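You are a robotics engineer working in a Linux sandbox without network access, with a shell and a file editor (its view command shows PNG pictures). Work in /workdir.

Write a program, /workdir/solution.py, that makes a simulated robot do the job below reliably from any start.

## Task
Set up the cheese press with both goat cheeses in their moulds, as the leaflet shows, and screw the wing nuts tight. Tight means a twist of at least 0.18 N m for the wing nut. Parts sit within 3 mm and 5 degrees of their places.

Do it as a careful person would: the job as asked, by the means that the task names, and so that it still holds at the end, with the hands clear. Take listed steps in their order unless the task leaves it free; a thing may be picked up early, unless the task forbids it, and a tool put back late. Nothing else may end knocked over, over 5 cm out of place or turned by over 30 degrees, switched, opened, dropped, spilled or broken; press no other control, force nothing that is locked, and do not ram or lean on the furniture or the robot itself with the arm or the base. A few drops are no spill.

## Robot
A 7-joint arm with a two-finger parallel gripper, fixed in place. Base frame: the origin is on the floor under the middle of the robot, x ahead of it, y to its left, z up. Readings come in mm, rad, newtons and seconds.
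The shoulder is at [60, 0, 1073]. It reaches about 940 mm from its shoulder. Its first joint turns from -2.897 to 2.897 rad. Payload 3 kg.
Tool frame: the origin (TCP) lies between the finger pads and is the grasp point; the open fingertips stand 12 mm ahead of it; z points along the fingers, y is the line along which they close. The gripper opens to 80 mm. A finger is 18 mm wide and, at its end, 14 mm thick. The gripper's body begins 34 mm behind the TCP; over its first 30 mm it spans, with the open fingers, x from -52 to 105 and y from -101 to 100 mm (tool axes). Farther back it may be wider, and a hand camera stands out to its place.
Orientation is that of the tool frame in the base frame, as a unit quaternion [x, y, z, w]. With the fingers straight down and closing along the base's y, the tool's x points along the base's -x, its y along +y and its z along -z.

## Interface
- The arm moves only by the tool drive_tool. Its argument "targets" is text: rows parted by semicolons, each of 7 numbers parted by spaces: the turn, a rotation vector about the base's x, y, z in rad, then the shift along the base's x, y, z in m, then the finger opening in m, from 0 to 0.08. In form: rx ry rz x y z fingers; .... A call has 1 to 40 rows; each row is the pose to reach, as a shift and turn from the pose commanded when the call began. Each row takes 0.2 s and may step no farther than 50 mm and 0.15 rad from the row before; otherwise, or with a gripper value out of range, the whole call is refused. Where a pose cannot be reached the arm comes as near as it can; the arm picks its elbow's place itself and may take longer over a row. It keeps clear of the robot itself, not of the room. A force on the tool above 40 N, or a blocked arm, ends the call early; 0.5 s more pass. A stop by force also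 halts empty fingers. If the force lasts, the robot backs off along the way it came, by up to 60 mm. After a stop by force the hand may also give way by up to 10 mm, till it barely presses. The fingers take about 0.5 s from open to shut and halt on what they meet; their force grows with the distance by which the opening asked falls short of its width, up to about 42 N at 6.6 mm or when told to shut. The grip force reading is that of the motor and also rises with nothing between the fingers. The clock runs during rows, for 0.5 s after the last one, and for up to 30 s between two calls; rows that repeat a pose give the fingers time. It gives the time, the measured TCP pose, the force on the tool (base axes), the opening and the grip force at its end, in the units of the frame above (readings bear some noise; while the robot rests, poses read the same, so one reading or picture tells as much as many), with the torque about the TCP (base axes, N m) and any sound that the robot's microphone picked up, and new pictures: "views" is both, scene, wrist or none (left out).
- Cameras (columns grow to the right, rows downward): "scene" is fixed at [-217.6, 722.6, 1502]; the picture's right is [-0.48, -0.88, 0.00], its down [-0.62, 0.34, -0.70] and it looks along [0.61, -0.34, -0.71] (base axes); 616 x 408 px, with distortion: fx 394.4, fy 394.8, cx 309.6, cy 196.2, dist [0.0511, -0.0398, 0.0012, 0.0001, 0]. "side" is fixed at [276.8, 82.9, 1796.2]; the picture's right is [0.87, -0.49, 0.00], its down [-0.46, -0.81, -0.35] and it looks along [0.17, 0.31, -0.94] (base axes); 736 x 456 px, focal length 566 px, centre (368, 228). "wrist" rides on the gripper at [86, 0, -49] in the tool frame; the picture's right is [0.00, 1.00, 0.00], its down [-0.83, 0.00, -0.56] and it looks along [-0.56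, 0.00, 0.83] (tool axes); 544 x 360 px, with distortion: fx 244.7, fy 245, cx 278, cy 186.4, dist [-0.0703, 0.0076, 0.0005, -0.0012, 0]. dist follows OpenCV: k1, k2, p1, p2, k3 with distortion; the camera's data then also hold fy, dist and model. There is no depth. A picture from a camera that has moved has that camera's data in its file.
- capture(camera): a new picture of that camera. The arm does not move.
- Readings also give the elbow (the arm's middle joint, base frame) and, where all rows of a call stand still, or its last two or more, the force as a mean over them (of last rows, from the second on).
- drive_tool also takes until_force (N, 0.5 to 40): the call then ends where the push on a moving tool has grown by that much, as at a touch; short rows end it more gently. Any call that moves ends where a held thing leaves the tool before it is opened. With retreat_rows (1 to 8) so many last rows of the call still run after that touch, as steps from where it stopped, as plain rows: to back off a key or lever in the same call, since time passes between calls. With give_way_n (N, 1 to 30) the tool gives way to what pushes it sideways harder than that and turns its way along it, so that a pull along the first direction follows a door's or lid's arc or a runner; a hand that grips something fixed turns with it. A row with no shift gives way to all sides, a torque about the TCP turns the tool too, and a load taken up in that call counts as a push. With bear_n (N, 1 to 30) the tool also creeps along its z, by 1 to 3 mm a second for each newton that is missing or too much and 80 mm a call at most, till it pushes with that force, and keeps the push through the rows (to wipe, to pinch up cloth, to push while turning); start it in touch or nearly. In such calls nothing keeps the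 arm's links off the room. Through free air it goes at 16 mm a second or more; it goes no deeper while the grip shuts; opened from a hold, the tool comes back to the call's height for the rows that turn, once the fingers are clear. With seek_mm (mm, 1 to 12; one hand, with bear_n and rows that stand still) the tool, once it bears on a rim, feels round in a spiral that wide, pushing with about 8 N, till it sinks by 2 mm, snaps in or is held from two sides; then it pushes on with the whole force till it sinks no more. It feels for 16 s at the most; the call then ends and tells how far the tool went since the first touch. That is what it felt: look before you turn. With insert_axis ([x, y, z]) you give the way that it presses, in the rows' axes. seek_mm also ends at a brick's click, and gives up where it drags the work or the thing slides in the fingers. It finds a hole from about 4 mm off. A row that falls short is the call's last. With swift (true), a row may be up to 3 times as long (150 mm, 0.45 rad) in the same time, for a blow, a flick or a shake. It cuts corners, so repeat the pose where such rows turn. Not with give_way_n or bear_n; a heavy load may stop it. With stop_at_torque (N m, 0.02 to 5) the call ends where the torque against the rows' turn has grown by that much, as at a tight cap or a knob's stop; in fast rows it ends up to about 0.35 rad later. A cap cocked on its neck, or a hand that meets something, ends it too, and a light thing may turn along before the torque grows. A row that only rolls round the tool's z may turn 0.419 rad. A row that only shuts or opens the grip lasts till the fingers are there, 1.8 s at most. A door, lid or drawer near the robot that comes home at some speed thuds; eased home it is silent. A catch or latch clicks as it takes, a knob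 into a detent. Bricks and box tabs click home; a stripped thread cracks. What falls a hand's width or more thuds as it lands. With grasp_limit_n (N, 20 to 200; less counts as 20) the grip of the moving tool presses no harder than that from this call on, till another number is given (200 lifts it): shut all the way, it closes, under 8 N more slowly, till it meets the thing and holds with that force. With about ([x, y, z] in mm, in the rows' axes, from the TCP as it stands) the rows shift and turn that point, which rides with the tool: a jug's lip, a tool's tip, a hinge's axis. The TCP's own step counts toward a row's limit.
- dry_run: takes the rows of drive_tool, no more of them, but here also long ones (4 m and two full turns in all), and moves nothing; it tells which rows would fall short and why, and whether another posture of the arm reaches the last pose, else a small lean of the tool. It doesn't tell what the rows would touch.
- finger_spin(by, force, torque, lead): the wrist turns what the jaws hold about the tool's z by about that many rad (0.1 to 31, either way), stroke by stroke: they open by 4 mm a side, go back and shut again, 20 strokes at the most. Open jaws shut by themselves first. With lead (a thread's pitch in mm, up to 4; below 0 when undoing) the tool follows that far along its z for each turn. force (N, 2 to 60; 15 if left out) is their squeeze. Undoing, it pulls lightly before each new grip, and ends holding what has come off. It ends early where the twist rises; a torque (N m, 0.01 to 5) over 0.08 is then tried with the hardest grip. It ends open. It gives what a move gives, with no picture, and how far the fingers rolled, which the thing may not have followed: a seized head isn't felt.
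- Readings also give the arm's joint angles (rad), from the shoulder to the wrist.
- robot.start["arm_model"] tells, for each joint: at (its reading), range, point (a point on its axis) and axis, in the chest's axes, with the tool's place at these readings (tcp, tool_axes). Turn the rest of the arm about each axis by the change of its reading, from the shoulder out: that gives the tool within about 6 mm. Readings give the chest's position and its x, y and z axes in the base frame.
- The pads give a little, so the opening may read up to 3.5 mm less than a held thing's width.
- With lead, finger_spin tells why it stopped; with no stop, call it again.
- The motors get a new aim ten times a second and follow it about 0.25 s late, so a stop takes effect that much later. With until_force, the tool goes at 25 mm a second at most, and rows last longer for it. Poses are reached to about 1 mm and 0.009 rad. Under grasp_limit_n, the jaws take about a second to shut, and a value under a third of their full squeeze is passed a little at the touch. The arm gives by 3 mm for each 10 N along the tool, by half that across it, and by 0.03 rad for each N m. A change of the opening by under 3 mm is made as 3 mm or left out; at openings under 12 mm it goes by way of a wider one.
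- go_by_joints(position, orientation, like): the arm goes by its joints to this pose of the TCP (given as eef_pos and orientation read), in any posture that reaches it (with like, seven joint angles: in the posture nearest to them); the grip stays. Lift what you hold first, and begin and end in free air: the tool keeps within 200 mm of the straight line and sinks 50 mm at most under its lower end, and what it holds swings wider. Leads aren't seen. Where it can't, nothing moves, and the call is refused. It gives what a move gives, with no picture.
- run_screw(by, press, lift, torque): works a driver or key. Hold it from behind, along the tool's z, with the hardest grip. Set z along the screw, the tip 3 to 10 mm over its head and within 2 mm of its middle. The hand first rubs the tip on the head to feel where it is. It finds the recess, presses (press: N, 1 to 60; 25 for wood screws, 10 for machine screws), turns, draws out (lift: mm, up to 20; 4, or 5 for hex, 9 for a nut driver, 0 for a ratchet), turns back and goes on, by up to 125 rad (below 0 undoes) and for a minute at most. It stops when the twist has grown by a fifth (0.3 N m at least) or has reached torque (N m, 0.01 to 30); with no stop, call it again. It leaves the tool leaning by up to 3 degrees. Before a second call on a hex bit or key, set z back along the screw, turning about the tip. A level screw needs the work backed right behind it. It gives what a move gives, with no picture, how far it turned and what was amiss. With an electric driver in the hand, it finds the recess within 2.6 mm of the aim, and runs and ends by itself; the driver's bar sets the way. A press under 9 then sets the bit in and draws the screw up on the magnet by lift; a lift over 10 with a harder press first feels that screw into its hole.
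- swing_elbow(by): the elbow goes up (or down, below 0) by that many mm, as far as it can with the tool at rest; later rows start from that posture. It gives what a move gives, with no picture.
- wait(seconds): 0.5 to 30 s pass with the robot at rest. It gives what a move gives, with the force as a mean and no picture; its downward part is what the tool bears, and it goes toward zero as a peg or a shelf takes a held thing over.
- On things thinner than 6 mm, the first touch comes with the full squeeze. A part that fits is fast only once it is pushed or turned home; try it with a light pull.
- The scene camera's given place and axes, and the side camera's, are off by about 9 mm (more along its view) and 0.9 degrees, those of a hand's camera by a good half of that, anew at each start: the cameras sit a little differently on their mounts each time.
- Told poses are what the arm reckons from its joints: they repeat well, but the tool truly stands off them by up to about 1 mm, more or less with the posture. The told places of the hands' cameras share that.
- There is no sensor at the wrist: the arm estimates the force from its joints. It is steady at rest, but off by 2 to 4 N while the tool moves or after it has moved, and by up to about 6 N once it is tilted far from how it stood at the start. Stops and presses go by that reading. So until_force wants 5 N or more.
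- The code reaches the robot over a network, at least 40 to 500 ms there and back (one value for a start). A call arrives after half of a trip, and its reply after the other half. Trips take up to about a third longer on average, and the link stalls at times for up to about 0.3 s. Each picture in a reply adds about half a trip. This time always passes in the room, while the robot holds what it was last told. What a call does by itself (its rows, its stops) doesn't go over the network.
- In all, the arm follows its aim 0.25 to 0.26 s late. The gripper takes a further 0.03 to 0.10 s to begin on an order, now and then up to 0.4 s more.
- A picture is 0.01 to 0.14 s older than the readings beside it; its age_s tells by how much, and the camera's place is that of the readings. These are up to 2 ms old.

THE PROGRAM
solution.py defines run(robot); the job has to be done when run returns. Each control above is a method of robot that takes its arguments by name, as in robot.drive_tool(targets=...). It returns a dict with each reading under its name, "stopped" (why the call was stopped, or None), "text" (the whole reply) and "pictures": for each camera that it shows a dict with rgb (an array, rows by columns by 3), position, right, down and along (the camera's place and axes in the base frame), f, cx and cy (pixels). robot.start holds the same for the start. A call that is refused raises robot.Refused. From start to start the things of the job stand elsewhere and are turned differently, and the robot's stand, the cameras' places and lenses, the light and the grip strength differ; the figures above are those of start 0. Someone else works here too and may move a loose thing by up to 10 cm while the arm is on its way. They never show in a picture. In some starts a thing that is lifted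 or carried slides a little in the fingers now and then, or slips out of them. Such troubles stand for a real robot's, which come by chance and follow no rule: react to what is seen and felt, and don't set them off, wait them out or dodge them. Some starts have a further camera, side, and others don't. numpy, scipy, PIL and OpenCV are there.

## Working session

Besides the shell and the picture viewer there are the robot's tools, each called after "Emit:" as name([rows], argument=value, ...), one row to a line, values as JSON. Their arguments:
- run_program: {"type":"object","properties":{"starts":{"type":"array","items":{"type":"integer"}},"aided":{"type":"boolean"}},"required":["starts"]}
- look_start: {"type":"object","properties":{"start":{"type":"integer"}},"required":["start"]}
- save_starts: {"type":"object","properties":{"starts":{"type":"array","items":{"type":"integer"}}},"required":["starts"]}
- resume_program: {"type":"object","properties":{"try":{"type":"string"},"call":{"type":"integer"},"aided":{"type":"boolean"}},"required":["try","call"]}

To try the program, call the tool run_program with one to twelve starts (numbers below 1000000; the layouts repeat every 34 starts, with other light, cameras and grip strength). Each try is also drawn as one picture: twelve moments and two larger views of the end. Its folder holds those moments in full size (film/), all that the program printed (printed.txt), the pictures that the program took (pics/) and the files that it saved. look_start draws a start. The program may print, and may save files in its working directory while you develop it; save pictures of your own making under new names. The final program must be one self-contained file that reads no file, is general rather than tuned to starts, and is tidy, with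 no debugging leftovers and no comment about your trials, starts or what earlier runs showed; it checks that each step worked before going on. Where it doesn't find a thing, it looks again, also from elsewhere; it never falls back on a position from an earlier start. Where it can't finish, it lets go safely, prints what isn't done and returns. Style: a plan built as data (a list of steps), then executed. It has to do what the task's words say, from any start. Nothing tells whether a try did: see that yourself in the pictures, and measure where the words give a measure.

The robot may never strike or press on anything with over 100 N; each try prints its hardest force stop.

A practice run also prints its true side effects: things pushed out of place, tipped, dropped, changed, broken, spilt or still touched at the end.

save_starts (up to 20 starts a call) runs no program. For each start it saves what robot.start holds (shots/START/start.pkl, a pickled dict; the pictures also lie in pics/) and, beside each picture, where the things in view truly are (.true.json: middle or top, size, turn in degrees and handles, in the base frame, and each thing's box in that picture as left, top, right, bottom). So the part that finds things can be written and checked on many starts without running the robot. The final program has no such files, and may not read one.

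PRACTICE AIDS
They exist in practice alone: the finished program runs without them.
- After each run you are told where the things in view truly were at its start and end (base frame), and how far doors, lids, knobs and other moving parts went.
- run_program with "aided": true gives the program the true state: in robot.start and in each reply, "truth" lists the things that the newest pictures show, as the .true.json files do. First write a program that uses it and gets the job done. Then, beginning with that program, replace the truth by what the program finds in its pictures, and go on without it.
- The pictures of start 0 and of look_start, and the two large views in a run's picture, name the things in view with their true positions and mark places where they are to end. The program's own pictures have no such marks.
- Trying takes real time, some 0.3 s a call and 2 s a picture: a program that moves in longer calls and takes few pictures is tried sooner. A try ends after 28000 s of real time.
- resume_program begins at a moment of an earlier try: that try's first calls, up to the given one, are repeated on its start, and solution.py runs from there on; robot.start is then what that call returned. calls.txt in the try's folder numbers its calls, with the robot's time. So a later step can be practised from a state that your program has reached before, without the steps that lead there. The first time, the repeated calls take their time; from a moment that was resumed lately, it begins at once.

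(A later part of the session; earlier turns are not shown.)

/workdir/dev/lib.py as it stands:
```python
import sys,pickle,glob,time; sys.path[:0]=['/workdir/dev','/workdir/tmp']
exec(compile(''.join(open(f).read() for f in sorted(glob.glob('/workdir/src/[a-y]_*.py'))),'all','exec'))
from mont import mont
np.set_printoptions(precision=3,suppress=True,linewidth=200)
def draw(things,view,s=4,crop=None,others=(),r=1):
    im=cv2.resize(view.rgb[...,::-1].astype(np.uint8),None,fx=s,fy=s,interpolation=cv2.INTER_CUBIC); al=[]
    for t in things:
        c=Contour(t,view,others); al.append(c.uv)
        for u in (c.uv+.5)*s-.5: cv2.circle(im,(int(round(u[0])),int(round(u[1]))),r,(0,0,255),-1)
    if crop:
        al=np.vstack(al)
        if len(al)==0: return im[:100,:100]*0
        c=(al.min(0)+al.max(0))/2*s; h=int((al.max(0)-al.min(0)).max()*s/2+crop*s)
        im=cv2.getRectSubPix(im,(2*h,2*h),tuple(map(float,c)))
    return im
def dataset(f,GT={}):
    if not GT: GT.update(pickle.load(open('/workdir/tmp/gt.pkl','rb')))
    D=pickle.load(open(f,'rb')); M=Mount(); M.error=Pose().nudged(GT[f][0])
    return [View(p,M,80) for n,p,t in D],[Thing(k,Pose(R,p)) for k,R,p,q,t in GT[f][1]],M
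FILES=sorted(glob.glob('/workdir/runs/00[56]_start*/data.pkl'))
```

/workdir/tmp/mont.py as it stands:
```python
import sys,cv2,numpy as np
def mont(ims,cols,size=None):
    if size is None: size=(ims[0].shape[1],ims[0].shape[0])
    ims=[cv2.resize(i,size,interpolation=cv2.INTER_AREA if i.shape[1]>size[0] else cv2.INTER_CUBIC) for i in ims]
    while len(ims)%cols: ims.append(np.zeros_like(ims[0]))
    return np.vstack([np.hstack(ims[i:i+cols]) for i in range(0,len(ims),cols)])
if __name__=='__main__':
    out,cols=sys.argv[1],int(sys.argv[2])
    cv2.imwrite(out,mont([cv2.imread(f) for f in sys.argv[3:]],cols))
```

```bash
cd /workdir && cat src/b_view.py dev/trace.py dev/full.py mk.sh mkfull.sh build.sh cover.sh
```

```text
# ---------------------------------------------------------------- pictures

NOMINAL_MOUNT = Pose(np.c_[Y, unit(np.array([-0.8269, 0, -0.5623])), unit(np.array([-0.5623, 0, 0.8269]))],
                     (86.0, 0.0, -48.8))
TINT_AXES = np.array([[1, 0, -1], [0.56, -1, 0.44], [0, 1, 0]], np.float32)   # warmth, lack of green, lightness


class Thing:
    """A shape at a pose; quality tells how well the pictures last bore it out."""

    def __init__(self, kind, pose):
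        self.kind, self.shape, self.pose = kind, KINDS[kind].shape, pose
        self.quality = 0.0

    def centre(self):
        return self.pose(self.shape.centre)

    def overlaps(self, other):
        return (other.shape.distance((other.pose.inv() @ self.pose)(self.shape.core)) < -2).mean() > 0.15


class Mount:
    """How the hand camera truly sits, relative to where the robot tells it to be."""

    def __init__(self):
        self.error = Pose()


class View:
    """One picture with its camera."""

    def __init__(self, picture, mount, opening):
        axes = Rotation.from_matrix(np.c_[picture["right"], picture["down"], picture["along"]]).as_matrix()
        self.told, self.mount = Pose(axes, picture["position"]), mount
        self.fingers = [Thing("finger", self.tool() @ Pose(turn(Z, a)) @ Pose(p=Y * opening / 2)) for a in (0, 180)]
        self.focal = np.array([picture["f"], picture.get("fy", picture["f"])])
        self.middle = np.array([picture["cx"], picture["cy"]])
        self.dist = np.array(picture.get("dist", np.zeros(5)), float)
        self.rgb = np.asarray(picture["rgb"], np.float32)
        self.size = np.array(self.rgb.shape[1::-1])
        mix = np.array([[0.3, 0.5, 0.2], [1.0, -1.0, 0.0], [0.4, 0.4, -0.8]], np.float32)
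        self.shades = cv2.GaussianBlur(self.rgb @ mix.T, (0, 0), 0.6)
        self.shades /= cv2.GaussianBlur(self.shades[..., 0], (0, 0), 6)[..., None] * 0.7 + 35
        self.tint = np.log(cv2.GaussianBlur(self.rgb, (0, 0), 0.6) + 10) @ TINT_AXES.T
        self.slopes = [cv2.Scharr(self.shades, cv2.CV_32F, *d, scale=1 / 32) for d in ((1, 0), (0, 1))]

    def pose(self):
        return self.told @ self.mount.error

    def tool(self):
        return self.told @ NOMINAL_MOUNT.inv()

    def project(self, points):
        """Pixels of points in the base frame; those outside the lens's field go far off the picture."""
        q = self.pose().inv()(points)
        a, b = np.moveaxis(q[..., :2] / np.maximum(q[..., 2:], 1e-3), -1, 0)
        k1, k2, p1, p2, k3 = self.dist
        r = a * a + b * b
        near = np.minimum(r, 3.0)
        gain = 1 + near * (k1 + near * (k2 + near * k3))
        uv = np.stack([a * gain + 2 * p1 * a * b + p2 * (r + 2 * a * a),
                       b * gain + 2 * p2 * a * b + p1 * (r + 2 * b * b)], -1) * self.focal + self.middle
        return np.where(r[..., None] < 3.0, uv, -1e4)

    def rays(self, pixels):
        camera = np.array([[self.focal[0], 0, self.middle[0]], [0, self.focal[1], self.middle[1]], [0, 0, 1]])
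        flat = cv2.undistortPoints(np.reshape(pixels, (-1, 1, 2)).astype(float), camera, self.dist)[:, 0]
        return unit(np.c_[flat, np.ones(len(flat))]) @ self.pose().R.T

    def on_level(self, pixels, z):
        rays, eye = self.rays(pixels), self.pose().p
        return eye + rays * ((z - eye[2]) / np.minimum(rays[:, 2:], -1e-3))

    def inside(self, uv, margin=3):
        return ((uv >= margin) & (uv <= self.size - 1 - margin)).all(-1)

    def unobstructed(self, points, others=()):
        """Which points lie in the picture, behind neither the fingers nor the other things."""
        return self.inside(self.project(points)) & unhidden(points, self.pose().p, self.fingers + list(others))

    def cover(self, things):
        """A picture that is 1 where the fingers or the things are."""
        mask = np.zeros(self.rgb.shape[:2], np.uint8)
        for thing in self.fingers + things:
            uv = self.project(thing.pose(thing.shape.points))
            for solid in range(len(thing.shape.solids)):
                spots = uv[(thing.shape.owner == solid) & (uv[:, 0] > -1e3)]
                if len(spots):
                    cv2.fillConvexPoly(mask, cv2.convexHull(spots.round().astype(np.int32)), 1)
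        return cv2.dilate(mask, np.ones((3, 3), np.uint8))

    def edge_strength(self, uv, normals):
        """How steeply the picture changes along the normals, less its change across them."""
        gx, gy = (sample(slope, uv) for slope in self.slopes)
        nx, ny = normals[..., :1], normals[..., 1:]
        across, along = ((gx * nx + gy * ny) ** 2).sum(-1), ((gx * ny - gy * nx) ** 2).sum(-1)
        return np.sqrt(np.maximum(across - along, 0))


def unhidden(points, eye, things):
    """Which points show from the eye past the things."""
    free = np.ones(len(points), bool)
    sight = unit(eye - points)
    for thing in things:
        offset = thing.centre() - points
        near = free & (np.linalg.norm(offset - sight * (offset * sight).sum(1, keepdims=True).clip(0), axis=1)
                       < thing.shape.radius + 2)
        if near.any():
            local = thing.pose.inv()
            free[near] = ~thing.shape.hides(local(points[near]), local(eye), -1.5 if thing.kind == "finger" else 0.3)
    return free


def sample(image, uv):
    uv = np.asarray(uv, np.float32)
    flat = np.zeros((-(-(uv.size // 2) // 1024) * 1024 or 1024, 2), np.float32)
    flat[:uv.size // 2] = uv.reshape(-1, 2)
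    values = cv2.remap(image, flat.reshape(-1, 1024, 2), None, cv2.INTER_LINEAR, borderMode=cv2.BORDER_REPLICATE)
    return values.reshape((-1,) + image.shape[2:])[:uv.size // 2].reshape(uv.shape[:-1] + image.shape[2:])


# ---------------------------------------------------------------- fitting shapes to edges

class Contour:
    """The edges of a thing that show in a view."""

    def __init__(self, thing, view, others):
        shape, pose, eye = thing.shape, thing.pose, view.pose().p
        index, outline = shape.contour(pose.inv()(eye))
        keep = view.unobstructed(pose(shape.points[index]), [o for o in others if o is not thing])
        self.thing, self.view, self.points = thing, view, pose(shape.points[index[keep]])
        self.uv = view.project(self.points)
        tangents = view.project(self.points + shape.tangents[index[keep]] @ pose.R.T) - self.uv
        self.weights = np.linalg.norm(tangents, axis=1).clip(0, 8) * np.where(outline[keep], 1.0, 0.5)
        self.normals = unit(tangents[:, ::-1] * (1, -1))
        self.scale = view.focal[0] / max(np.linalg.norm(thing.centre() - eye), 90)

    def pixels(self, mm):
        return np.clip(mm * self.scale, 1.5, 16)

    def match(self, reach):
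        """For each point, the offset to the likeliest edge within reach (pixels), and that edge's clarity."""
        pitch = 0.5 if reach < 5 else 1.0
        offsets = np.arange(-np.ceil(reach / pitch) - 1, np.ceil(reach / pitch) + 1.5) * pitch
        normals = self.normals[:, None]
        strength = self.view.edge_strength(self.uv[:, None] + offsets[:, None] * normals, normals)
        left, mid, right = strength[:, :-2], strength[:, 1:-1], strength[:, 2:]
        clarity = mid ** 2 / (mid ** 2 + 0.035 ** 2) * ((mid >= left) & (mid > right))
        best = (clarity * mid ** 0.3 * np.exp(-(offsets[1:-1] / reach) ** 2)).argmax(1)[:, None]
        left, mid, right, clarity = (np.take_along_axis(a, best, 1)[:, 0] for a in (left, mid, right, clarity))
        between = (right - left) / np.maximum(2 * (2 * mid - left - right), 1e-9)
        return offsets[1:-1][best[:, 0]] + between.clip(-0.5, 0.5) * pitch, clarity

    def rates(self):
        """Pixels along the normals per step of the thing's pose, and per step of the camera's mount."""
        camera = self.view.pose()
        q = camera.inv()(self.points)
        push = np.c_[self.normals, -(self.normals * q[:, :2]).sum(1) / q[:, 2]] * self.view.focal[0] / q[:, 2:]
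        world = push @ camera.R.T
        return (np.c_[np.cross(self.points - self.thing.pose.p, world), world],
                -np.c_[np.cross(q, push), push] @ np.kron(np.eye(2), self.view.mount.error.R.T))


def fit(things, views, others=(), reaches=(5, 3, 2, 1.4, 1, 1), hold=0.0, mount=None):
    """Move the things (and the mount, if given) till their edges lie on those in the views.

    reaches tells how far off, in mm, an edge is sought in each round; hold ties each pose to where it began."""
    size = 6 * len(things) + 6
    begun = [thing.pose for thing in things]
    levers = np.concatenate([[(0.6 * t.shape.radius) ** 2] * 3 + [1] * 3 for t in things] + [[1000] * 3 + [1] * 3])
    ties = levers * np.concatenate([hold + KINDS[t.kind].flat * np.array([1e3, 1e3, 0, 0, 0, 5]) for t in things]
                                   + [np.zeros(6)])
    for reach in reaches:
        rows, misses, weights, scales = [np.zeros((0, size))], [[]], [[]], [[]]
        for i, thing in enumerate(things):
            for contour in contours(thing, views, others):
                miss, clarity = contour.match(contour.pixels(reach))
                row = np.zeros((len(miss), size))
                row[:, 6 * i:6 * i + 6], by_mount = contour.rates()
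                if mount:
                    row[:, -6:] = by_mount
                rows.append(row)
                misses.append(miss)
                weights.append(clarity * contour.weights)
                scales.append(np.full(len(miss), 0.35 * contour.pixels(reach)))
        rows, misses, weights, scales = (np.concatenate(a) for a in (rows, misses, weights, scales))
        pull = ties * np.concatenate([t.pose.step_to(b) for t, b in zip(things, begun)] + [np.zeros(6)])
        step = np.zeros(size)
        for _ in range(4):
            w = weights / (1 + ((misses - rows @ step) / scales) ** 2)
            step = np.linalg.solve(rows.T @ (rows * w[:, None]) + np.diag(ties + levers), rows.T @ (w * misses) + pull)
        for i, thing in enumerate(things):
            thing.pose = thing.pose.nudged(step[6 * i:6 * i + 6])
        if mount:
            mount.error = mount.error.nudged(step[-6:])


def contours(thing, views, others):
    return [c for c in (Contour(thing, view, others) for view in views) if len(c.points)]


def support(thing, views, others=()):
    """The share of the thing's visible edges that the views show, and the length of these edges in mm."""
    found = total = length = 0.0
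    for contour in contours(thing, views, others):
        reach = contour.pixels(1.1)
        miss, clarity = contour.match(reach)
        found += (contour.weights * np.sqrt(clarity) * np.exp(-(miss / (0.87 * reach)) ** 2)).sum()
        total += contour.weights.sum()
        length += contour.weights.sum() / contour.scale
    return found / max(total, 1.0), length


# ---- dev only: record every call, log, checkpoints
import pickle as _pk, time as _tm, sys as _sys, os as _os
_LOG=open('log.txt','w'); _T0=_tm.time()
def log(*a):
    print('%4.0f'%(_tm.time()-_T0),*a,file=_LOG,flush=True)
def f1(v): return '['+' '.join('%.1f'%x for x in np.ravel(v))+']'
def fp(a,b):
    s=a.step_to(b); return 'd'+f1(s[3:])+' r'+f1(np.degrees(s[:3]))
class Rec:
    def __init__(s,robot,n=0):
        s.robot,s.start,s.Refused,s.n,s.tape,s.truth=robot,robot.start,robot.Refused,n,[('start',{},robot.start)],[]
    def __getattr__(s,name):
        def call(**k):
            s.n+=1
            r=getattr(s.robot,name)(**k); s.tape.append((name,k,r))
            if r.get('truth'): s.truth=r['truth']
            o={a:b for a,b in k.items() if a!='targets'}
            rows=k['targets'].count(';')+1 if 'targets' in k else ''
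            if 'eef_pos' in r: log(f'#{s.n}',name[:5],rows,o or '','t%.0f'%r['time_s'],f1(r['eef_pos']),'F'+f1(r['wrist_force']),'M%.2f'%r['moment'][2],'w%.1f g%.1f'%(r['grip_width'],r['gripper_force']),'q3 %.2f q7 %.2f'%(r['joint angles'][2],r['joint angles'][6]),r['stopped'] or '',*[f'{a}={r[a]}' for a in r if 'sound' in a])
            return r
        return call
    def save(s): _pk.dump(s.tape,open('tape.pkl','wb'))
_NAMES={'cheese press base':'base','whey pan':'pan','cheese mould':'mould','fresh goat cheese':'cheese','wooden follower':'follower','pressure bar':'bar','wing nut':'nut'}
def versus(rec,t):
    c=[x for x in rec.truth if _NAMES.get(x['name'])==t.kind]
    if not c: return ''
    x=min(c,key=lambda x:np.linalg.norm(x['centre']-t.centre()))
    return 'err'+f1(t.centre()-x['centre'])+' tilt %.1f/%d'%(t.pose.tilt(),x['tilt'])
def save_state(rec,job,name,**extra):
    bench=job.bench; h=bench.hand
    _pk.dump(dict(n=rec.n,start={k:v for k,v in rec.start.items() if k!='pictures'},things=[(t.kind,t.pose.R,t.pose.p,t.quality,False) for t in bench.things],parts={k:bench.things.index(t) for k,t in job.parts.items() if t in bench.things},mount=(h.mount.error.R,h.mount.error.p),bias=(h.bias.R,h.bias.p),opening=h.opening,green=bench.palette.green,tints=bench.palette.tints,table_z=bench.table_z,**extra),open(f'state_{name}.pkl','wb'))

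def load_state(robot,path):
    S=_pk.load(open(path,'rb')); rec=Rec(robot,S['n']); rec.start=S['start']; job=Job(rec); hand=job.hand; hand.mount.error=Pose(*S['mount']); hand.bias=Pose(*S['bias']); hand.opening=S['opening']; hand.read(robot.start)
    bench=job.bench; bench.palette.green,bench.palette.tints,bench.table_z=S['green'],S['tints'],S['table_z']
    for k,R,p,q,fx in S['things']:
        t=Thing(k,Pose(R,p)); t.quality=q; bench.things.append(t)
    bench.base=bench.of_kind('base')[0]
    job.parts={k:bench.things[i] for k,i in S.get('parts',{}).items()}
    if 'parts' not in S:
        for t,x in zip(bench.things,S['things']):
            if x[4]: job.parts[t.kind,0 if t.kind in('pan','bar') else int(np.sign(bench.base.pose.inv()(t.pose.p)[0]))]=t
    return rec,job,S
def _wrap(cls,name,before=None,after=None):
    f=getattr(cls,name)
    def g(self,*a,**k):
        x=before(self,*a,**k) if before else None
        r=f(self,*a,**k)
        if after: after(self,x,r,*a,**k)
        return r
    setattr(cls,name,g)
def _att(t): return 'tilt %.0f roll %.0f'%(t.pose.tilt(),np.degrees(np.arcsin(t.pose.R[2,0])))
_wrap(Bench,'inspect',lambda s,t:t.pose,lambda s,p0,r,t:log('INSPECT',t.kind,r,'q%.2f'%t.quality,f1(t.centre()),fp(p0,t.pose),_att(t),versus(s.hand.robot,t)))
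_wrap(Bench,'refit',lambda s,t,*a:t.pose,lambda s,p0,r,t,*a:log('REFIT',t.kind,r and 'q%.2f'%r,fp(p0,t.pose),versus(s.hand.robot,t)))
_wrap(Bench,'refind',None,lambda s,x,r,t:log('REFOUND',t.kind,'q%.2f'%t.quality,f1(t.centre()),_att(t)))
_wrap(Bench,'survey',None,lambda s,x,r:log('SURVEY','mount',fp(Pose(),s.hand.mount.error),'base',f1(s.base.pose.p),' '.join('%s:%.2f'%(t.kind[:4],t.quality) for t in s.things)))
_wrap(Mover,'choose',None,lambda s,x,r,t,goals:log('NOCHOICE',t.kind) if r[0] is None else log('CHOOSE',t.kind,'final' if r[0].guides else 'rest','w%.0f o%.0f c%.1f %s lean %.0f'%(r[1].width,r[1].opening,r[1].cost,'makeshift'*r[1].makeshift,angle((t.pose@r[1].pose).R[:,2],-Z))))
_wrap(Mover,'examine',lambda s:s.in_hand,lambda s,h0,r:log('EXAM','q%.2f'%s.held.quality,fp(h0,s.in_hand)))
_wrap(Mover,'let_go',lambda s,seat:log('LETGO gap %.1f'%((s.hand.pose@s.in_hand).p[2]-seat.p[2]),'lean %.0f'%angle(s.hand.pose.R[:,2],-Z)))
_wrap(Job,'gap',None,lambda s,x,r,side:log('GAP',side,'%.2f'%r))
_wrap(Setback,'__init__',lambda s,*a:log('SETBACK',*a))
_wrap(Job,'seated',None,lambda s,x,r,t,side:log('SEATED',t.kind,side,r,'q%.2f'%t.quality,f1(s.seat(t.kind,side).inv()(t.centre())-t.shape.centre),'tilt %.1f'%t.pose.tilt()) if np.linalg.norm(s.seat(t.kind,side).p-t.pose.p)<25 else None)
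_wrap(Screwer,'tighten',lambda s:s.hand.robot.n,lambda s,n,r:log('TIGHT %.2f'%r,'calls',s.hand.robot.n-n))

_wrap(Bench,'go',None,lambda s,x,r,goal,*a,**k:log('SHORT',fp(s.hand.pose,goal)) if np.linalg.norm(s.hand.pose.p-goal.p)>2.5 or np.linalg.norm(s.hand.pose.step_to(goal)[:3])>0.025 else None)

_run=run
def run(robot):
    rec=Rec(robot); jobs=[]
    init=Job.__init__
    def keep(s,r): init(s,r); jobs.append(s)
    Job.__init__=keep
    g=guarded
    def traced(robot,what,action,*a):
        log('STEP',what,'call',rec.n)
        if jobs[0].bench.base and not jobs[0].mover.held: save_state(rec,jobs[0],str(rec.n),step=what)
        return g(robot,what,action,*a)
    globals()['guarded']=traced
    try: _run(rec)
    except Exception:
        import traceback; print(traceback.format_exc()[-900:])
    log('END',[(t['name'][-4:],t['centre'],t['tilt']) for t in rec.truth]); rec.save()
#!/bin/bash
cd /workdir; cat dev/trace.py $1 > tmp/main.py; ./build.sh tmp/main.py; (cd tmp; python3 -c "import sys; sys.path.insert(0,'..'); import solution"); date -u
#!/bin/bash
cd /workdir; cat src/z_run.py dev/trace.py dev/full.py > tmp/main.py; ./build.sh tmp/main.py; (cd tmp; python3 -c "import sys; sys.path.insert(0,'..'); import solution"); date -u
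#!/bin/bash
cd /workdir; cat src/[a-y]_*.py ${1:-src/z_run.py} > solution.py
#!/bin/bash
cd /workdir; export OMP_NUM_THREADS=1 OPENBLAS_NUM_THREADS=1; (python3 dev/cover.py 4 6 11 13 18 19 20 > tmp/c1.txt 2>&1 & python3 dev/cover.py 26 29 31 33 7 8 9 > tmp/c2.txt 2>&1; wait); cat tmp/c1.txt tmp/c2.txt
```

```bash
cd /workdir && cat tmp/q2.py dev/mock.py dev/cover.py dev/dbg.py; nproc; free -g
```

```text
import sys; sys.path.insert(0,'/workdir/dev')
from lib import *
D=pickle.load(open('tmp/moves.pkl','rb'))
def mk(c):
    a=Kinematics.__new__(Kinematics); a.at,a.range,a.points,a.axes=c[:4]; a.tool=Pose(*c[4:]); a.shoulder=a.points[0]; return a
def follow(arm,q,poses,W,k):
    q=q.copy()
    for goal in poses:
        for it in range(3):
            R,p,axes,points=(x[0] for x in arm.chain(q[None]))
            miss=np.r_[(goal.p-p)/400,Rotation.from_matrix(goal.R@R.T).as_rotvec()]
            J=np.c_[np.cross(axes,p-points)/400,axes].T
            Ji=(W[:,None]*J.T)@np.linalg.inv(J@(W[:,None]*J.T)+1e-4*np.eye(6))
            q=q+Ji@miss
            if k and it==0: q+=(np.eye(7)-Ji@J)@(arm.range.mean(1)-q)*k
    return q
S=[d for d in D if len(d[4])>12 and np.linalg.norm(d[6][1]-d[4][-1][1])<3][::6]
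print(len(S))
for k in (0,0.005,0.02):
    E=[];E0=[]
    for a,b,c,q0,poses,q1,end,dt,text in S:
        arm=mk(c); poses=[Pose(*p) for p in poses]; q=follow(arm,q0,poses,np.ones(7),k); E.append(q[2]-q1[2]); E0.append(q0[2]-q1[2])
    print(k,np.std(E),np.abs(E).max(),'no change',np.std(E0))
    if k==0: print(np.c_[[d[3][2] for d in S],[d[5][2] for d in S],E,[len(d[4]) for d in S]][:25].round(2))
# kinematic mock: runs the program's logic with perfect knowledge and blank pictures
import sys,pickle,os,time,numpy as np
os.chdir('/workdir/tmp'); sys.path.insert(0,'/workdir')
import solution as S
from solution import Pose,Rotation,Z,X,Y,turn
class Mock:
    class Refused(Exception): pass
    def __init__(s,start,now=None):
        s.start=now or start; s.arm=S.Kinematics(start); r=s.start; s.pose=Pose(Rotation.from_quat(r['orientation']).as_matrix(),r['eef_pos']); s.w=80.; s.t=0; s.block=0; s.worst=9
        s.pic=dict(pickle.load(open('/workdir/shots/0/start.pkl','rb'))['pictures']['wrist']); s.pic['rgb']=s.pic['rgb']*0+128; s.pics=0
    def reply(s,views=None,stopped=None):
        q,sl=s.arm.solve([s.pose]); r={'time_s':s.t,'eef_pos':list(s.pose.p),'orientation':list(Rotation.from_matrix(s.pose.R).as_quat()),'grip_width':s.w,'gripper_force':10*(s.block>0),'wrist_force':[0,0,0],'moment':[0,0,0.5*(s.block==18)],'joint angles':list(q[0]),'stopped':stopped,'text':'','pictures':{}}
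        if sl[0]<0: print('UNREACHABLE',s.pose.p)
        if views:
            c=s.pose@S.NOMINAL_MOUNT; s.pics+=1; r['pictures']['wrist']=dict(s.pic,position=c.p,right=c.R[:,0],down=c.R[:,1],along=c.R[:,2])
        return r
    def capture(s,camera): return s.reply(camera)
    def wait(s,seconds): s.t+=seconds; return s.reply()
    def drive_tool(s,targets,views=None,**k):
        rows=np.array([r.split() for r in targets.split(';')],float); assert len(rows)<=40; prev=s.pose
        for r in rows:
            p=s.pose.nudged(r[:6]*(1,1,1,1e3,1e3,1e3)); d=prev.step_to(p); a=np.linalg.norm(d[:3]); roll=abs(d[:3]@p.R[:,2])>0.999*a
            assert np.linalg.norm(d[3:])<=50 and a<=(0.419 if roll else 0.15) and 0<=r[6]<=.08,(d,r); prev=p
        if k.get('until_force')==6 and len(rows)>3: p=p.shifted(Z*6)
        s.pose=p; s.w=max(rows[-1,6]*1000,s.block); s.t+=.2*len(rows)+.8
        if rows[-1,6]*1000>s.block+3: s.block=0
        return s.reply(views)
def stub(robot):
    S.support=lambda *a,**k:(0.8,1000.); S.fit=lambda *a,**k:None; S.Palette.match=lambda *a:1.0
    sq=S.Mover.__dict__.get('_sq') or S.Mover.squeeze; S.Mover._sq=sq
    def squeeze(self,kind,width): robot.block=max(width-1,2); self.hand.grip(0)
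    def close(self): self.idle_twists.append(0); robot.block=18; self.hand.grip(0)
    S.Screwer.close=close
    S.Mover.squeeze=squeeze
if __name__=='__main__':
    tape=pickle.load(open(sys.argv[1]+'/tape.pkl','rb')); n=int(sys.argv[2])
    robot=Mock(pickle.load(open('/workdir/shots/0/start.pkl','rb')),[r for a,k,r in tape][n]); stub(robot); t=time.time(); S.run(robot); print('mock done',robot.t,robot.pics,time.time()-t)
# planner coverage: whole plan on the kinematic mock, with surveyed poses
import sys,pickle,re,time,io,contextlib
sys.path.insert(0,'/workdir/dev')
from mock import *
GT=pickle.load(open('/workdir/tmp/gt.pkl','rb'))
def one(n,things):
    robot=Mock(pickle.load(open(f'/workdir/shots/{n}/start.pkl','rb'))); stub(robot)
    def survey(b):
        b.things=[]
        for k,R,p in things:
            t=S.Thing(k,Pose(R,p)); t.quality=.8; b.things.append(t)
        b.base=b.of_kind('base')[0]; b.hand.line(b.hand.pose.shifted(Z*90))
    S.Bench.survey=survey
    S._LOG=io.StringIO(); t=time.time(); out=io.StringIO()
    with contextlib.redirect_stdout(out): S._run(S.Rec(robot))
    L=S._LOG.getvalue().split('\n')
    print(n,'t %.0f cpu %.0f'%(robot.t,time.time()-t),' '.join(l.split()[2][:3]+(':rest' if 'rest' in l else '')+':'+l.split()[-1]+('(%s)'%' '.join(l.split()[4:7]) if l.split()[2] in('nut','bar') else '') for l in L if 'CHOOSE' in l))
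    for l in dict.fromkeys(out.getvalue().split('\n')):
        if l and 'took a twist' not in l and 'is set up' not in l and 'Not done' not in l: print('    ',l[:150])
    sys.stdout.flush()
if __name__=='__main__':
    for f,(m,th) in GT.items():
        n=int(re.search(r'start(\d+)',f).group(1))
        if len(sys.argv)>1 and str(n) not in sys.argv[1:]: continue
        one(n,[x[:3] for x in th])
# run one kind's placing on the mock, all earlier parts already in the press
import sys; sys.path.insert(0,'/workdir/dev')
from cover import *
def setup(n,kind):
    f=[f for f in GT if f.endswith(f'start{n}/data.pkl')][0]
    robot=Mock(pickle.load(open(f'/workdir/shots/{n}/start.pkl','rb'))); stub(robot); job=S.Job(S.Rec(robot)); b=job.bench
    for k,R,p,*_ in GT[f][1]:
        t=S.Thing(k,Pose(R,p)); t.quality=.8; b.things.append(t)
    b.base=b.of_kind('base')[0]; b.hand.line(b.hand.pose.shifted(Z*90))
    for what,a,*args in S.PLAN[1:]:
        if args[0]==kind: break
        t=job.spare(args[0]); t.pose=job.seat(*args); job.parts[tuple(args)]=t
    return job
if __name__=='__main__':
    S._LOG=sys.stdout; _l=S.log; S.log=lambda *a:None if str(a[0])[0]=='#' or a[0] in('REFIT','EXAM') else _l(*a)
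    job=setup(int(sys.argv[1]),sys.argv[2])
    for side in ([0] if sys.argv[2] in('bar','pan') else (-1,1)):
        S.guarded(job.hand.robot,'place',job.place,sys.argv[2],side) or S.guarded(job.hand.robot,'rec',job.mover.recover)
2
               total        used        free      shared  buff/cache   available
Mem:               3           0           2           0           0           3
Swap:              0           0           0
```

View /workdir/start0/pics/000_scene.png

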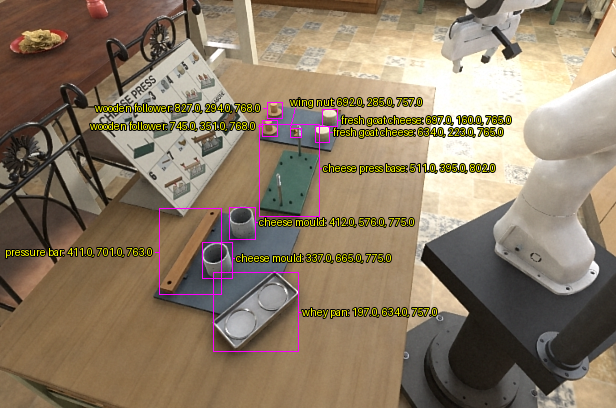

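```bash
cd /workdir && for d in runs/019* runs/020*; do echo -n "$d maxq3 "; grep -o 'q3 [-0-9.]*' $d/log.txt | awk '{v=$2<0?-$2:$2; if(v>m)m=v; s+=v;n++} END{printf "%.2f mean %.2f n %d  ", m, s/n, n}'; grep -c stuck $d/printed.txt; done; awk '/STEP set a wing nut on the left/,/STEP run the left/' runs/020_start29/log.txt | cut -c1-190
```

```text
runs/019_start1 maxq3 1.28 mean 0.60 n 270  0
runs/019_start2 maxq3 0.68 mean 0.27 n 273  1
runs/019_start3 maxq3 0.84 mean 0.29 n 264  0
runs/019_start5 maxq3 1.15 mean 0.42 n 302  0
runs/020_start11 maxq3 1.43 mean 0.45 n 209  0
runs/020_start19 maxq3 0.63 mean 0.24 n 289  0
runs/020_start20 maxq3 1.16 mean 0.38 n 278  1
runs/020_start29 maxq3 2.16 mean 0.38 n 290  0
runs/020_start33 maxq3 0.79 mean 0.32 n 139  0
runs/020_start6 maxq3 1.41 mean 0.49 n 165  2
runs/020_start8 maxq3 1.23 mean 0.52 n 290  1
runs/020_start9 maxq3 1.45 mean 0.60 n 318  3
 569 STEP set a wing nut on the left rod call 109
 574 #110 drive 16 {'views': 'wrist'} t386 [686.7 -320.9 816.1] F[0.1 -0.9 0.4] M0.01 w80.0 g0.0 q3 0.36 q7 -1.26 
 579 #111 drive 13 {'views': 'wrist'} t390 [703.8 -331.9 820.1] F[-1.8 -0.8 -0.2] M-0.08 w80.0 g0.1 q3 0.65 q7 -2.46 
 580 INSPECT nut True q0.79 [706.1 -333.5 749.9] d[-0.1 1.2 0.7] r[0.2 -1.3 -1.6] tilt 92 roll -17 err[2.1 0.5 0.9] tilt 91.7/90
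 582 CHOOSE nut rest w12 o32 c2.4 makeshift lean 0
 590 #112 drive 21 {'views': 'wrist'} t399 [688.5 -323.1 786.0] F[-0.4 -1.1 -0.4] M0.04 w32.5 g0.1 q3 0.29 q7 -0.42 
 591 REFIT nut q0.76 d[-0.1 -0.1 -0.1] r[0.4 0.6 0.4] err[2.1 0.3 0.9] tilt 91.4/90
 593 #113 drive 5 {'until_force': 8} t401 [688.3 -324.2 762.5] F[-1.5 -1.2 2.1] M-0.06 w32.5 g0.1 q3 0.28 q7 -0.43 
 595 #114 drive 9 {'until_force': 6} t404 [688.8 -325.0 761.8] F[-1.6 -1.1 1.7] M-0.07 w32.3 g0.1 q3 0.27 q7 -0.43 stopped in row 7: the force on the tool changed by as much as was asked; th
 597 #115 drive 2  t405 [688.2 -323.6 761.8] F[-1.1 -1.3 2.2] M-0.06 w32.5 g0.1 q3 0.28 q7 -0.43 
 599 #116 drive 2 {'grasp_limit_n': 200} t406 [688.1 -323.6 761.6] F[-1.1 -1.2 1.9] M-0.06 w11.6 g27.8 q3 0.28 q7 -0.43 
 602 #117 drive 5  t408 [688.4 -323.8 781.6] F[0.3 -0.2 -1.6] M-0.02 w11.6 g28.6 q3 0.29 q7 -0.44 
 610 #118 drive 17 {'views': 'wrist'} t413 [643.0 -304.4 776.9] F[-0.2 -2.3 1.5] M0.01 w11.6 g28.5 q3 -0.00 q7 1.02 
 610 EXAM q0.91 d[-0.2 0.3 -0.4] r[2.7 -0.1 -0.5]
 612 #119 drive 1  t414 [642.5 -304.5 777.9] F[-0.2 0.0 0.1] M-0.07 w11.6 g28.2 q3 0.02 q7 0.99 
 617 #120 drive 9 {'until_force': 8} t417 [642.9 -303.3 764.8] F[0.6 1.2 7.0] M-0.11 w11.3 g28.0 q3 0.01 q7 1.00 
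 617 LETGO gap -3.8 lean 3
 619 #121 drive 2  t419 [642.8 -303.4 764.7] F[-1.4 -0.4 1.6] M-0.20 w22.3 g0.0 q3 0.01 q7 1.00 
 621 #122 drive 5 {'views': 'wrist'} t421 [641.7 -304.0 807.2] F[-0.2 -1.0 -0.2] M-0.16 w22.3 g0.1 q3 0.01 q7 1.01 
 624 #123 drive 3 {'views': 'wrist'} t423 [630.9 -324.4 827.0] F[0.0 -1.1 0.7] M-0.14 w80.0 g0.0 q3 -0.04 q7 1.02 
 628 #124 drive 17 {'views': 'wrist'} t428 [634.9 -319.2 828.3] F[-0.1 0.1 -0.4] M0.11 w80.0 g0.1 q3 0.29 q7 -0.52 
 629 INSPECT nut True q0.81 [628.7 -322.2 757.2] d[-1.6 -1.9 0.8] r[-1.0 -0.5 1.8] tilt 91 roll -18 err[0.7 -0.2 0.2] tilt 91.1/90
 631 CHOOSE nut final w45 o65 c4.2  lean 0
 638 #125 drive 14 {'views': 'wrist'} t435 [624.3 -316.2 793.1] F[-2.1 0.6 0.6] M-0.14 w65.0 g0.0 q3 0.05 q7 0.52 
 638 REFIT nut q0.82 d[-0.1 -0.0 0.3] r[-0.0 -0.0 0.0] err[0.6 -0.2 0.6] tilt 91.1/90
 640 #126 drive 5 {'until_force': 8} t438 [624.3 -315.6 762.5] F[0.3 0.1 0.5] M-0.14 w65.0 g0.1 q3 0.06 q7 0.54 
 642 #127 drive 9 {'until_force': 6} t440 [624.7 -315.7 761.3] F[-0.9 -2.6 0.5] M0.00 w65.0 g0.0 q3 0.06 q7 0.54 stopped in row 5: the force on the tool passed its limit at 40 N (the reading
 643 #128 drive 2  t441 [624.8 -315.8 762.7] F[-1.8 -1.3 -0.4] M0.04 w65.0 g0.0 q3 0.06 q7 0.54 
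 646 #129 drive 2 {'grasp_limit_n': 200} t443 [624.8 -315.7 762.5] F[-1.9 -1.3 -0.4] M0.03 w43.5 g28.2 q3 0.06 q7 0.54 
 648 #130 drive 5  t445 [624.3 -315.6 782.1] F[-0.9 -1.6 -1.6] M-0.11 w43.5 g27.5 q3 0.07 q7 0.53 
 661 #131 drive 36 {'views': 'wrist'} t454 [529.8 24.6 891.7] F[-2.5 -2.9 -0.4] M-0.15 w43.5 g28.2 q3 0.26 q7 -0.36 
 661 EXAM q0.85 d[1.0 0.2 -0.7] r[0.0 1.1 -0.1]
 661 REFIT base None d[0.0 0.0 0.0] r[0.0 0.0 0.0] err[0.7 0.1 0.9] tilt 0.0/0
 663 #132 drive 1  t455 [530.8 21.9 892.0] F[-4.5 -2.3 -1.3] M-0.09 w43.5 g28.2 q3 0.26 q7 -0.35 
 666 #133 drive 5 {'until_force': 8} t457 [530.3 23.0 878.7] F[-0.8 -0.9 -1.7] M-0.02 w17.1 g28.2 q3 0.26 q7 -0.34 stopped in row 5: the held thing left the tool; the commanded pose is now t
 666 LETGO gap 0.0 lean 90
 668 #134 drive 2  t458 [530.3 23.0 878.7] F[-2.0 -2.1 -0.5] M-0.19 w54.9 g0.0 q3 0.26 q7 -0.34 
 671 #135 drive 5 {'views': 'wrist'} t460 [530.5 23.1 923.9] F[-5.2 -2.9 -1.6] M0.08 w54.9 g0.1 q3 0.27 q7 -0.41 
 671 REFIT nut q0.52 d[0.2 1.0 -0.3] r[-3.2 0.3 -5.5] err[0.9 1.8 0.6] tilt 3.2/0
 671 SEATED nut -1 True q0.85 [-1.7 0.3 -0.3] tilt 3.2
 671 STEP set a wing nut on the right rod call 135
 677 #136 drive 26 {'views': 'wrist'} t467 [710.5 -430.0 820.4] F[-1.1 -1.1 1.5] M-0.04 w79.9 g0.1 q3 0.18 q7 -0.97 
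 682 #137 drive 17 {'views': 'wrist'} t472 [708.4 -435.8 820.7] F[-0.7 -0.4 2.1] M-0.03 w79.9 g0.1 q3 -0.11 q7 0.65 
 683 INSPECT nut True q0.74 [705.7 -430.5 749.6] d[-1.6 0.8 -0.6] r[-3.6 -0.9 3.2] tilt 90 roll -17 err[0.7 0.5 0.6] tilt 90.1/90
 685 CHOOSE nut final w44 o64 c5.6  lean 5
 694 #138 drive 26 {'views': 'wrist'} t481 [704.2 -446.3 785.1] F[-0.8 0.7 -1.4] M-0.05 w63.9 g0.0 q3 0.29 q7 -1.92 
 694 REFIT nut q0.85 d[0.4 0.1 0.4] r[0.7 0.5 -0.8] err[1.0 0.7 0.8] tilt 90.8/90
 696 #139 drive 5 {'until_force': 8} t484 [705.2 -446.0 756.7] F[0.5 -0.8 0.0] M0.03 w63.9 g0.0 q3 0.28 q7 -1.92 
 699 #140 drive 10 {'until_force': 6} t486 [705.6 -446.2 754.4] F[0.1 -0.8 2.5] M-0.17 w63.9 g0.1 q3 0.28 q7 -1.92 stopped in row 7: the force on the tool changed by as much as was asked; th
 700 #141 drive 2  t488 [704.8 -446.0 754.4] F[-2.3 -1.2 0.4] M-0.11 w63.9 g0.3 q3 0.29 q7 -1.93 
 703 #142 drive 2 {'grasp_limit_n': 200} t490 [704.8 -445.9 754.9] F[-0.5 -0.8 0.9] M0.01 w42.5 g28.1 q3 0.29 q7 -1.93 
 705 #143 drive 5  t492 [704.9 -445.9 774.6] F[0.3 -1.8 0.1] M-0.06 w42.5 g28.1 q3 0.29 q7 -1.93 
 717 #144 drive 37 {'views': 'wrist'} t500 [537.2 -190.3 900.3] F[2.1 -3.3 4.7] M0.41 w42.5 g27.9 q3 0.26 q7 0.61 
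 717 EXAM q0.79 d[0.2 0.0 -0.7] r[-0.3 0.6 -0.0]
 717 REFIT base None d[0.0 0.0 0.0] r[0.0 0.0 0.0] err[0.7 0.1 0.9] tilt 0.0/0
 719 #145 drive 1  t502 [537.4 -190.0 899.9] F[3.7 -3.5 2.8] M0.51 w42.5 g28.1 q3 0.26 q7 0.61 
 722 #146 drive 5 {'until_force': 8} t504 [536.9 -189.2 888.9] F[0.8 -3.3 3.9] M0.31 w42.4 g26.8 q3 0.25 q7 0.60 stopped in row 5: the force on the tool changed by as much as was asked; the 
 722 LETGO gap 1.8 lean 94
 725 #147 drive 2  t505 [536.9 -189.2 888.9] F[1.0 -3.3 4.2] M0.30 w53.4 g0.1 q3 0.25 q7 0.60 
 727 #148 drive 5 {'views': 'wrist'} t507 [536.8 -189.3 934.1] F[0.5 -3.1 4.2] M0.17 w53.4 g0.1 q3 0.26 q7 0.64 
 727 REFIT nut None d[0.0 0.0 0.0] r[0.0 0.0 0.0] err[0.6 0.2 1.9] tilt 0.0/0
 732 #149 drive 18 {'views': 'wrist'} t512 [564.3 -195.0 937.1] F[-1.8 -0.2 0.3] M-0.06 w80.0 g0.0 q3 0.25 q7 0.05 
 738 #150 drive 18 {'views': 'wrist'} t517 [560.1 -189.7 939.0] F[-0.2 -0.9 -0.3] M0.04 w80.0 g0.1 q3 0.48 q7 -1.62 
 741 INSPECT nut True q0.79 [536.4 -185.1 868.9] d[-0.3 -0.1 -3.0] r[0.3 -1.0 179.4] tilt 1 roll -0 err[0.4 -0.1 -1.1] tilt 0.6/0
 741 SEATED nut 1 True q0.79 [0.2 -0.2 -3.0] tilt 0.6
 741 STEP run the left nut down to the bar call 150
```

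```bash
cd /workdir && python3 - <<'E'
import pickle,numpy as np
s=pickle.load(open('shots/0/start.pkl','rb')); m=s['arm_model']; print(np.round(m['range'],2).tolist()); print(np.round(m['point']).tolist()); print(np.round(m['axis'],2).tolist())
for n in (29,9):
    t=pickle.load(open(f'runs/020_start{n}/tape.pkl','rb'))
    print(n,' '.join('%d:%.1f/%.1f'%(i,r['joint angles'][1],r['joint angles'][2]) for i,(a,k,r) in enumerate(t[:60]) if 'joint angles' in r))
import glob,re
for f in sorted(glob.glob('runs/020*/tape.pkl')):
    t=pickle.load(open(f,'rb'))
    for i,(a,k,r) in enumerate(t):
        if r.get('stopped') and 'limit' in r['stopped']: print(f,i,r['stopped'][:330])
E
cat dev/lib.py | head -60
```

```text
[[-2.86, 2.86], [-1.73, 1.73], [-2.86, 2.86], [0.1, 3.04], [-2.86, 2.86], [-0.58, 3.12], [-3.65, 2.08]]
[[60.0, 0.0, 0.0], [60.0, 0.0, 0.0], [-105.0, 31.0, 268.0], [-36.0, 17.0, 312.0], [316.0, -53.0, 152.0], [316.0, -53.0, 152.0], [402.0, -69.0, 45.0]]
[[0.0, 0.0, 1.0], [0.18, 0.98, 0.0], [-0.52, 0.1, 0.85], [0.2, 0.98, 0.01], [0.79, -0.15, -0.59], [0.19, 0.98, 0.0], [0.0, 0.0, -1.0]]
29 0:-0.5/0.0 1:-0.6/0.0 2:-0.4/-0.1 3:-0.5/0.0 4:-0.6/-0.2 5:-0.2/-0.4 6:0.2/-0.5 7:-0.1/-0.3 8:-0.1/-0.1 9:0.2/-0.3 10:-0.0/-0.3 11:-0.0/-0.1 12:0.1/0.1 13:0.3/0.1 14:0.3/0.1 15:0.4/0.1 16:0.4/0.1 17:0.3/0.1 18:0.4/-0.1 19:0.4/-0.1 20:0.5/-0.1 21:0.5/-0.1 22:0.4/-0.1 23:0.4/0.1 24:0.5/0.4 25:0.5/0.3 26:0.6/0.3 27:0.6/0.3 28:0.5/0.3 29:0.3/0.0 30:0.3/0.0 31:0.3/-0.0 32:0.3/-0.0 33:0.2/0.0 34:0.5/0.1 35:0.6/0.4 36:0.2/0.4 37:0.6/0.2 38:0.6/0.8 39:0.6/0.6 40:0.5/0.3 41:0.6/0.3 42:0.7/0.3 43:0.7/0.3 44:0.6/0.3 45:0.3/0.4 46:0.3/0.4 47:0.4/0.3 48:0.4/0.3 49:0.2/0.4 50:0.5/0.1 51:0.5/-0.2 52:0.5/0.0 53:0.6/0.0 54:0.6/0.0 55:0.6/0.0 56:0.2/0.3 57:0.2/0.3 58:0.3/0.3 59:0.3/0.3
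9 0:-0.4/-0.0 1:-0.5/-0.0 2:-0.4/0.1 3:-0.3/0.1 4:-0.4/-0.1 5:-0.0/-0.3 6:0.3/-0.1 7:0.0/0.0 8:0.1/0.3 9:0.3/0.1 10:0.1/-0.0 11:0.1/-0.2 12:0.3/0.1 13:0.6/-0.0 14:0.5/0.2 15:0.5/0.2 16:0.5/0.2 17:0.5/0.2 18:0.4/-0.0 19:0.4/-0.0 20:0.5/-0.0 21:0.5/-0.0 22:0.3/-0.0 23:0.2/0.2 24:0.2/-0.0 25:0.3/0.3 26:0.4/0.2 27:0.4/0.2 28:0.3/0.2 29:0.4/-0.0 30:0.4/-0.0 31:0.4/-0.0 32:0.4/-0.0 33:0.3/-0.1 34:0.7/0.2 35:1.0/0.0 36:0.7/0.3 37:0.8/0.3 38:0.8/0.3 39:0.7/0.3 40:0.4/0.2 41:0.4/0.2 42:0.5/0.1 43:0.5/0.1 44:0.4/0.2 45:0.4/0.1 46:0.5/-0.2 47:0.5/-0.3 48:0.5/-0.3 49:0.4/-0.3 50:0.8/-0.3 51:0.8/0.0 52:0.9/-0.3 53:0.9/-0.3 54:0.9/-0.3 55:0.9/-0.3 56:0.9/-0.3 57:0.9/-0.3 58:0.3/-0.2 59:0.3/-0.2
runs/020_start29/tape.pkl 127 stopped in row 5: the force on the tool passed its limit at 40 N (the readings are from after the stop); the commanded pose is now the measured one
runs/020_start33/tape.pkl 96 stopped in row 1: the force on the tool passed its limit at 40 N (the readings are from after the stop); the commanded pose is now the measured one
runs/020_start8/tape.pkl 158 stopped in row 5: the force on the tool passed its limit at 40 N (the readings are from after the stop); the commanded pose is now the measured one
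import sys,pickle,glob,time; sys.path[:0]=['/workdir/dev','/workdir/tmp']
exec(compile(''.join(open(f).read() for f in sorted(glob.glob('/workdir/src/[a-y]_*.py'))),'all','exec'))
from mont import mont
np.set_printoptions(precision=3,suppress=True,linewidth=200)
def draw(things,view,s=4,crop=None,others=(),r=1):
    im=cv2.resize(view.rgb[...,::-1].astype(np.uint8),None,fx=s,fy=s,interpolation=cv2.INTER_CUBIC); al=[]
    for t in things:
        c=Contour(t,view,others); al.append(c.uv)
        for u in (c.uv+.5)*s-.5: cv2.circle(im,(int(round(u[0])),int(round(u[1]))),r,(0,0,255),-1)
    if crop:
        al=np.vstack(al)
        if len(al)==0: return im[:100,:100]*0
        c=(al.min(0)+al.max(0))/2*s; h=int((al.max(0)-al.min(0)).max()*s/2+crop*s)
        im=cv2.getRectSubPix(im,(2*h,2*h),tuple(map(float,c)))
    return im
def dataset(f,GT={}):
    if not GT: GT.update(pickle.load(open('/workdir/tmp/gt.pkl','rb')))
    D=pickle.load(open(f,'rb')); M=Mount(); M.error=Pose().nudged(GT[f][0])
    return [View(p,M,80) for n,p,t in D],[Thing(k,Pose(R,p)) for k,R,p,q,t in GT[f][1]],M
FILES=sorted(glob.glob('/workdir/runs/00[56]_start*/data.pkl'))
```

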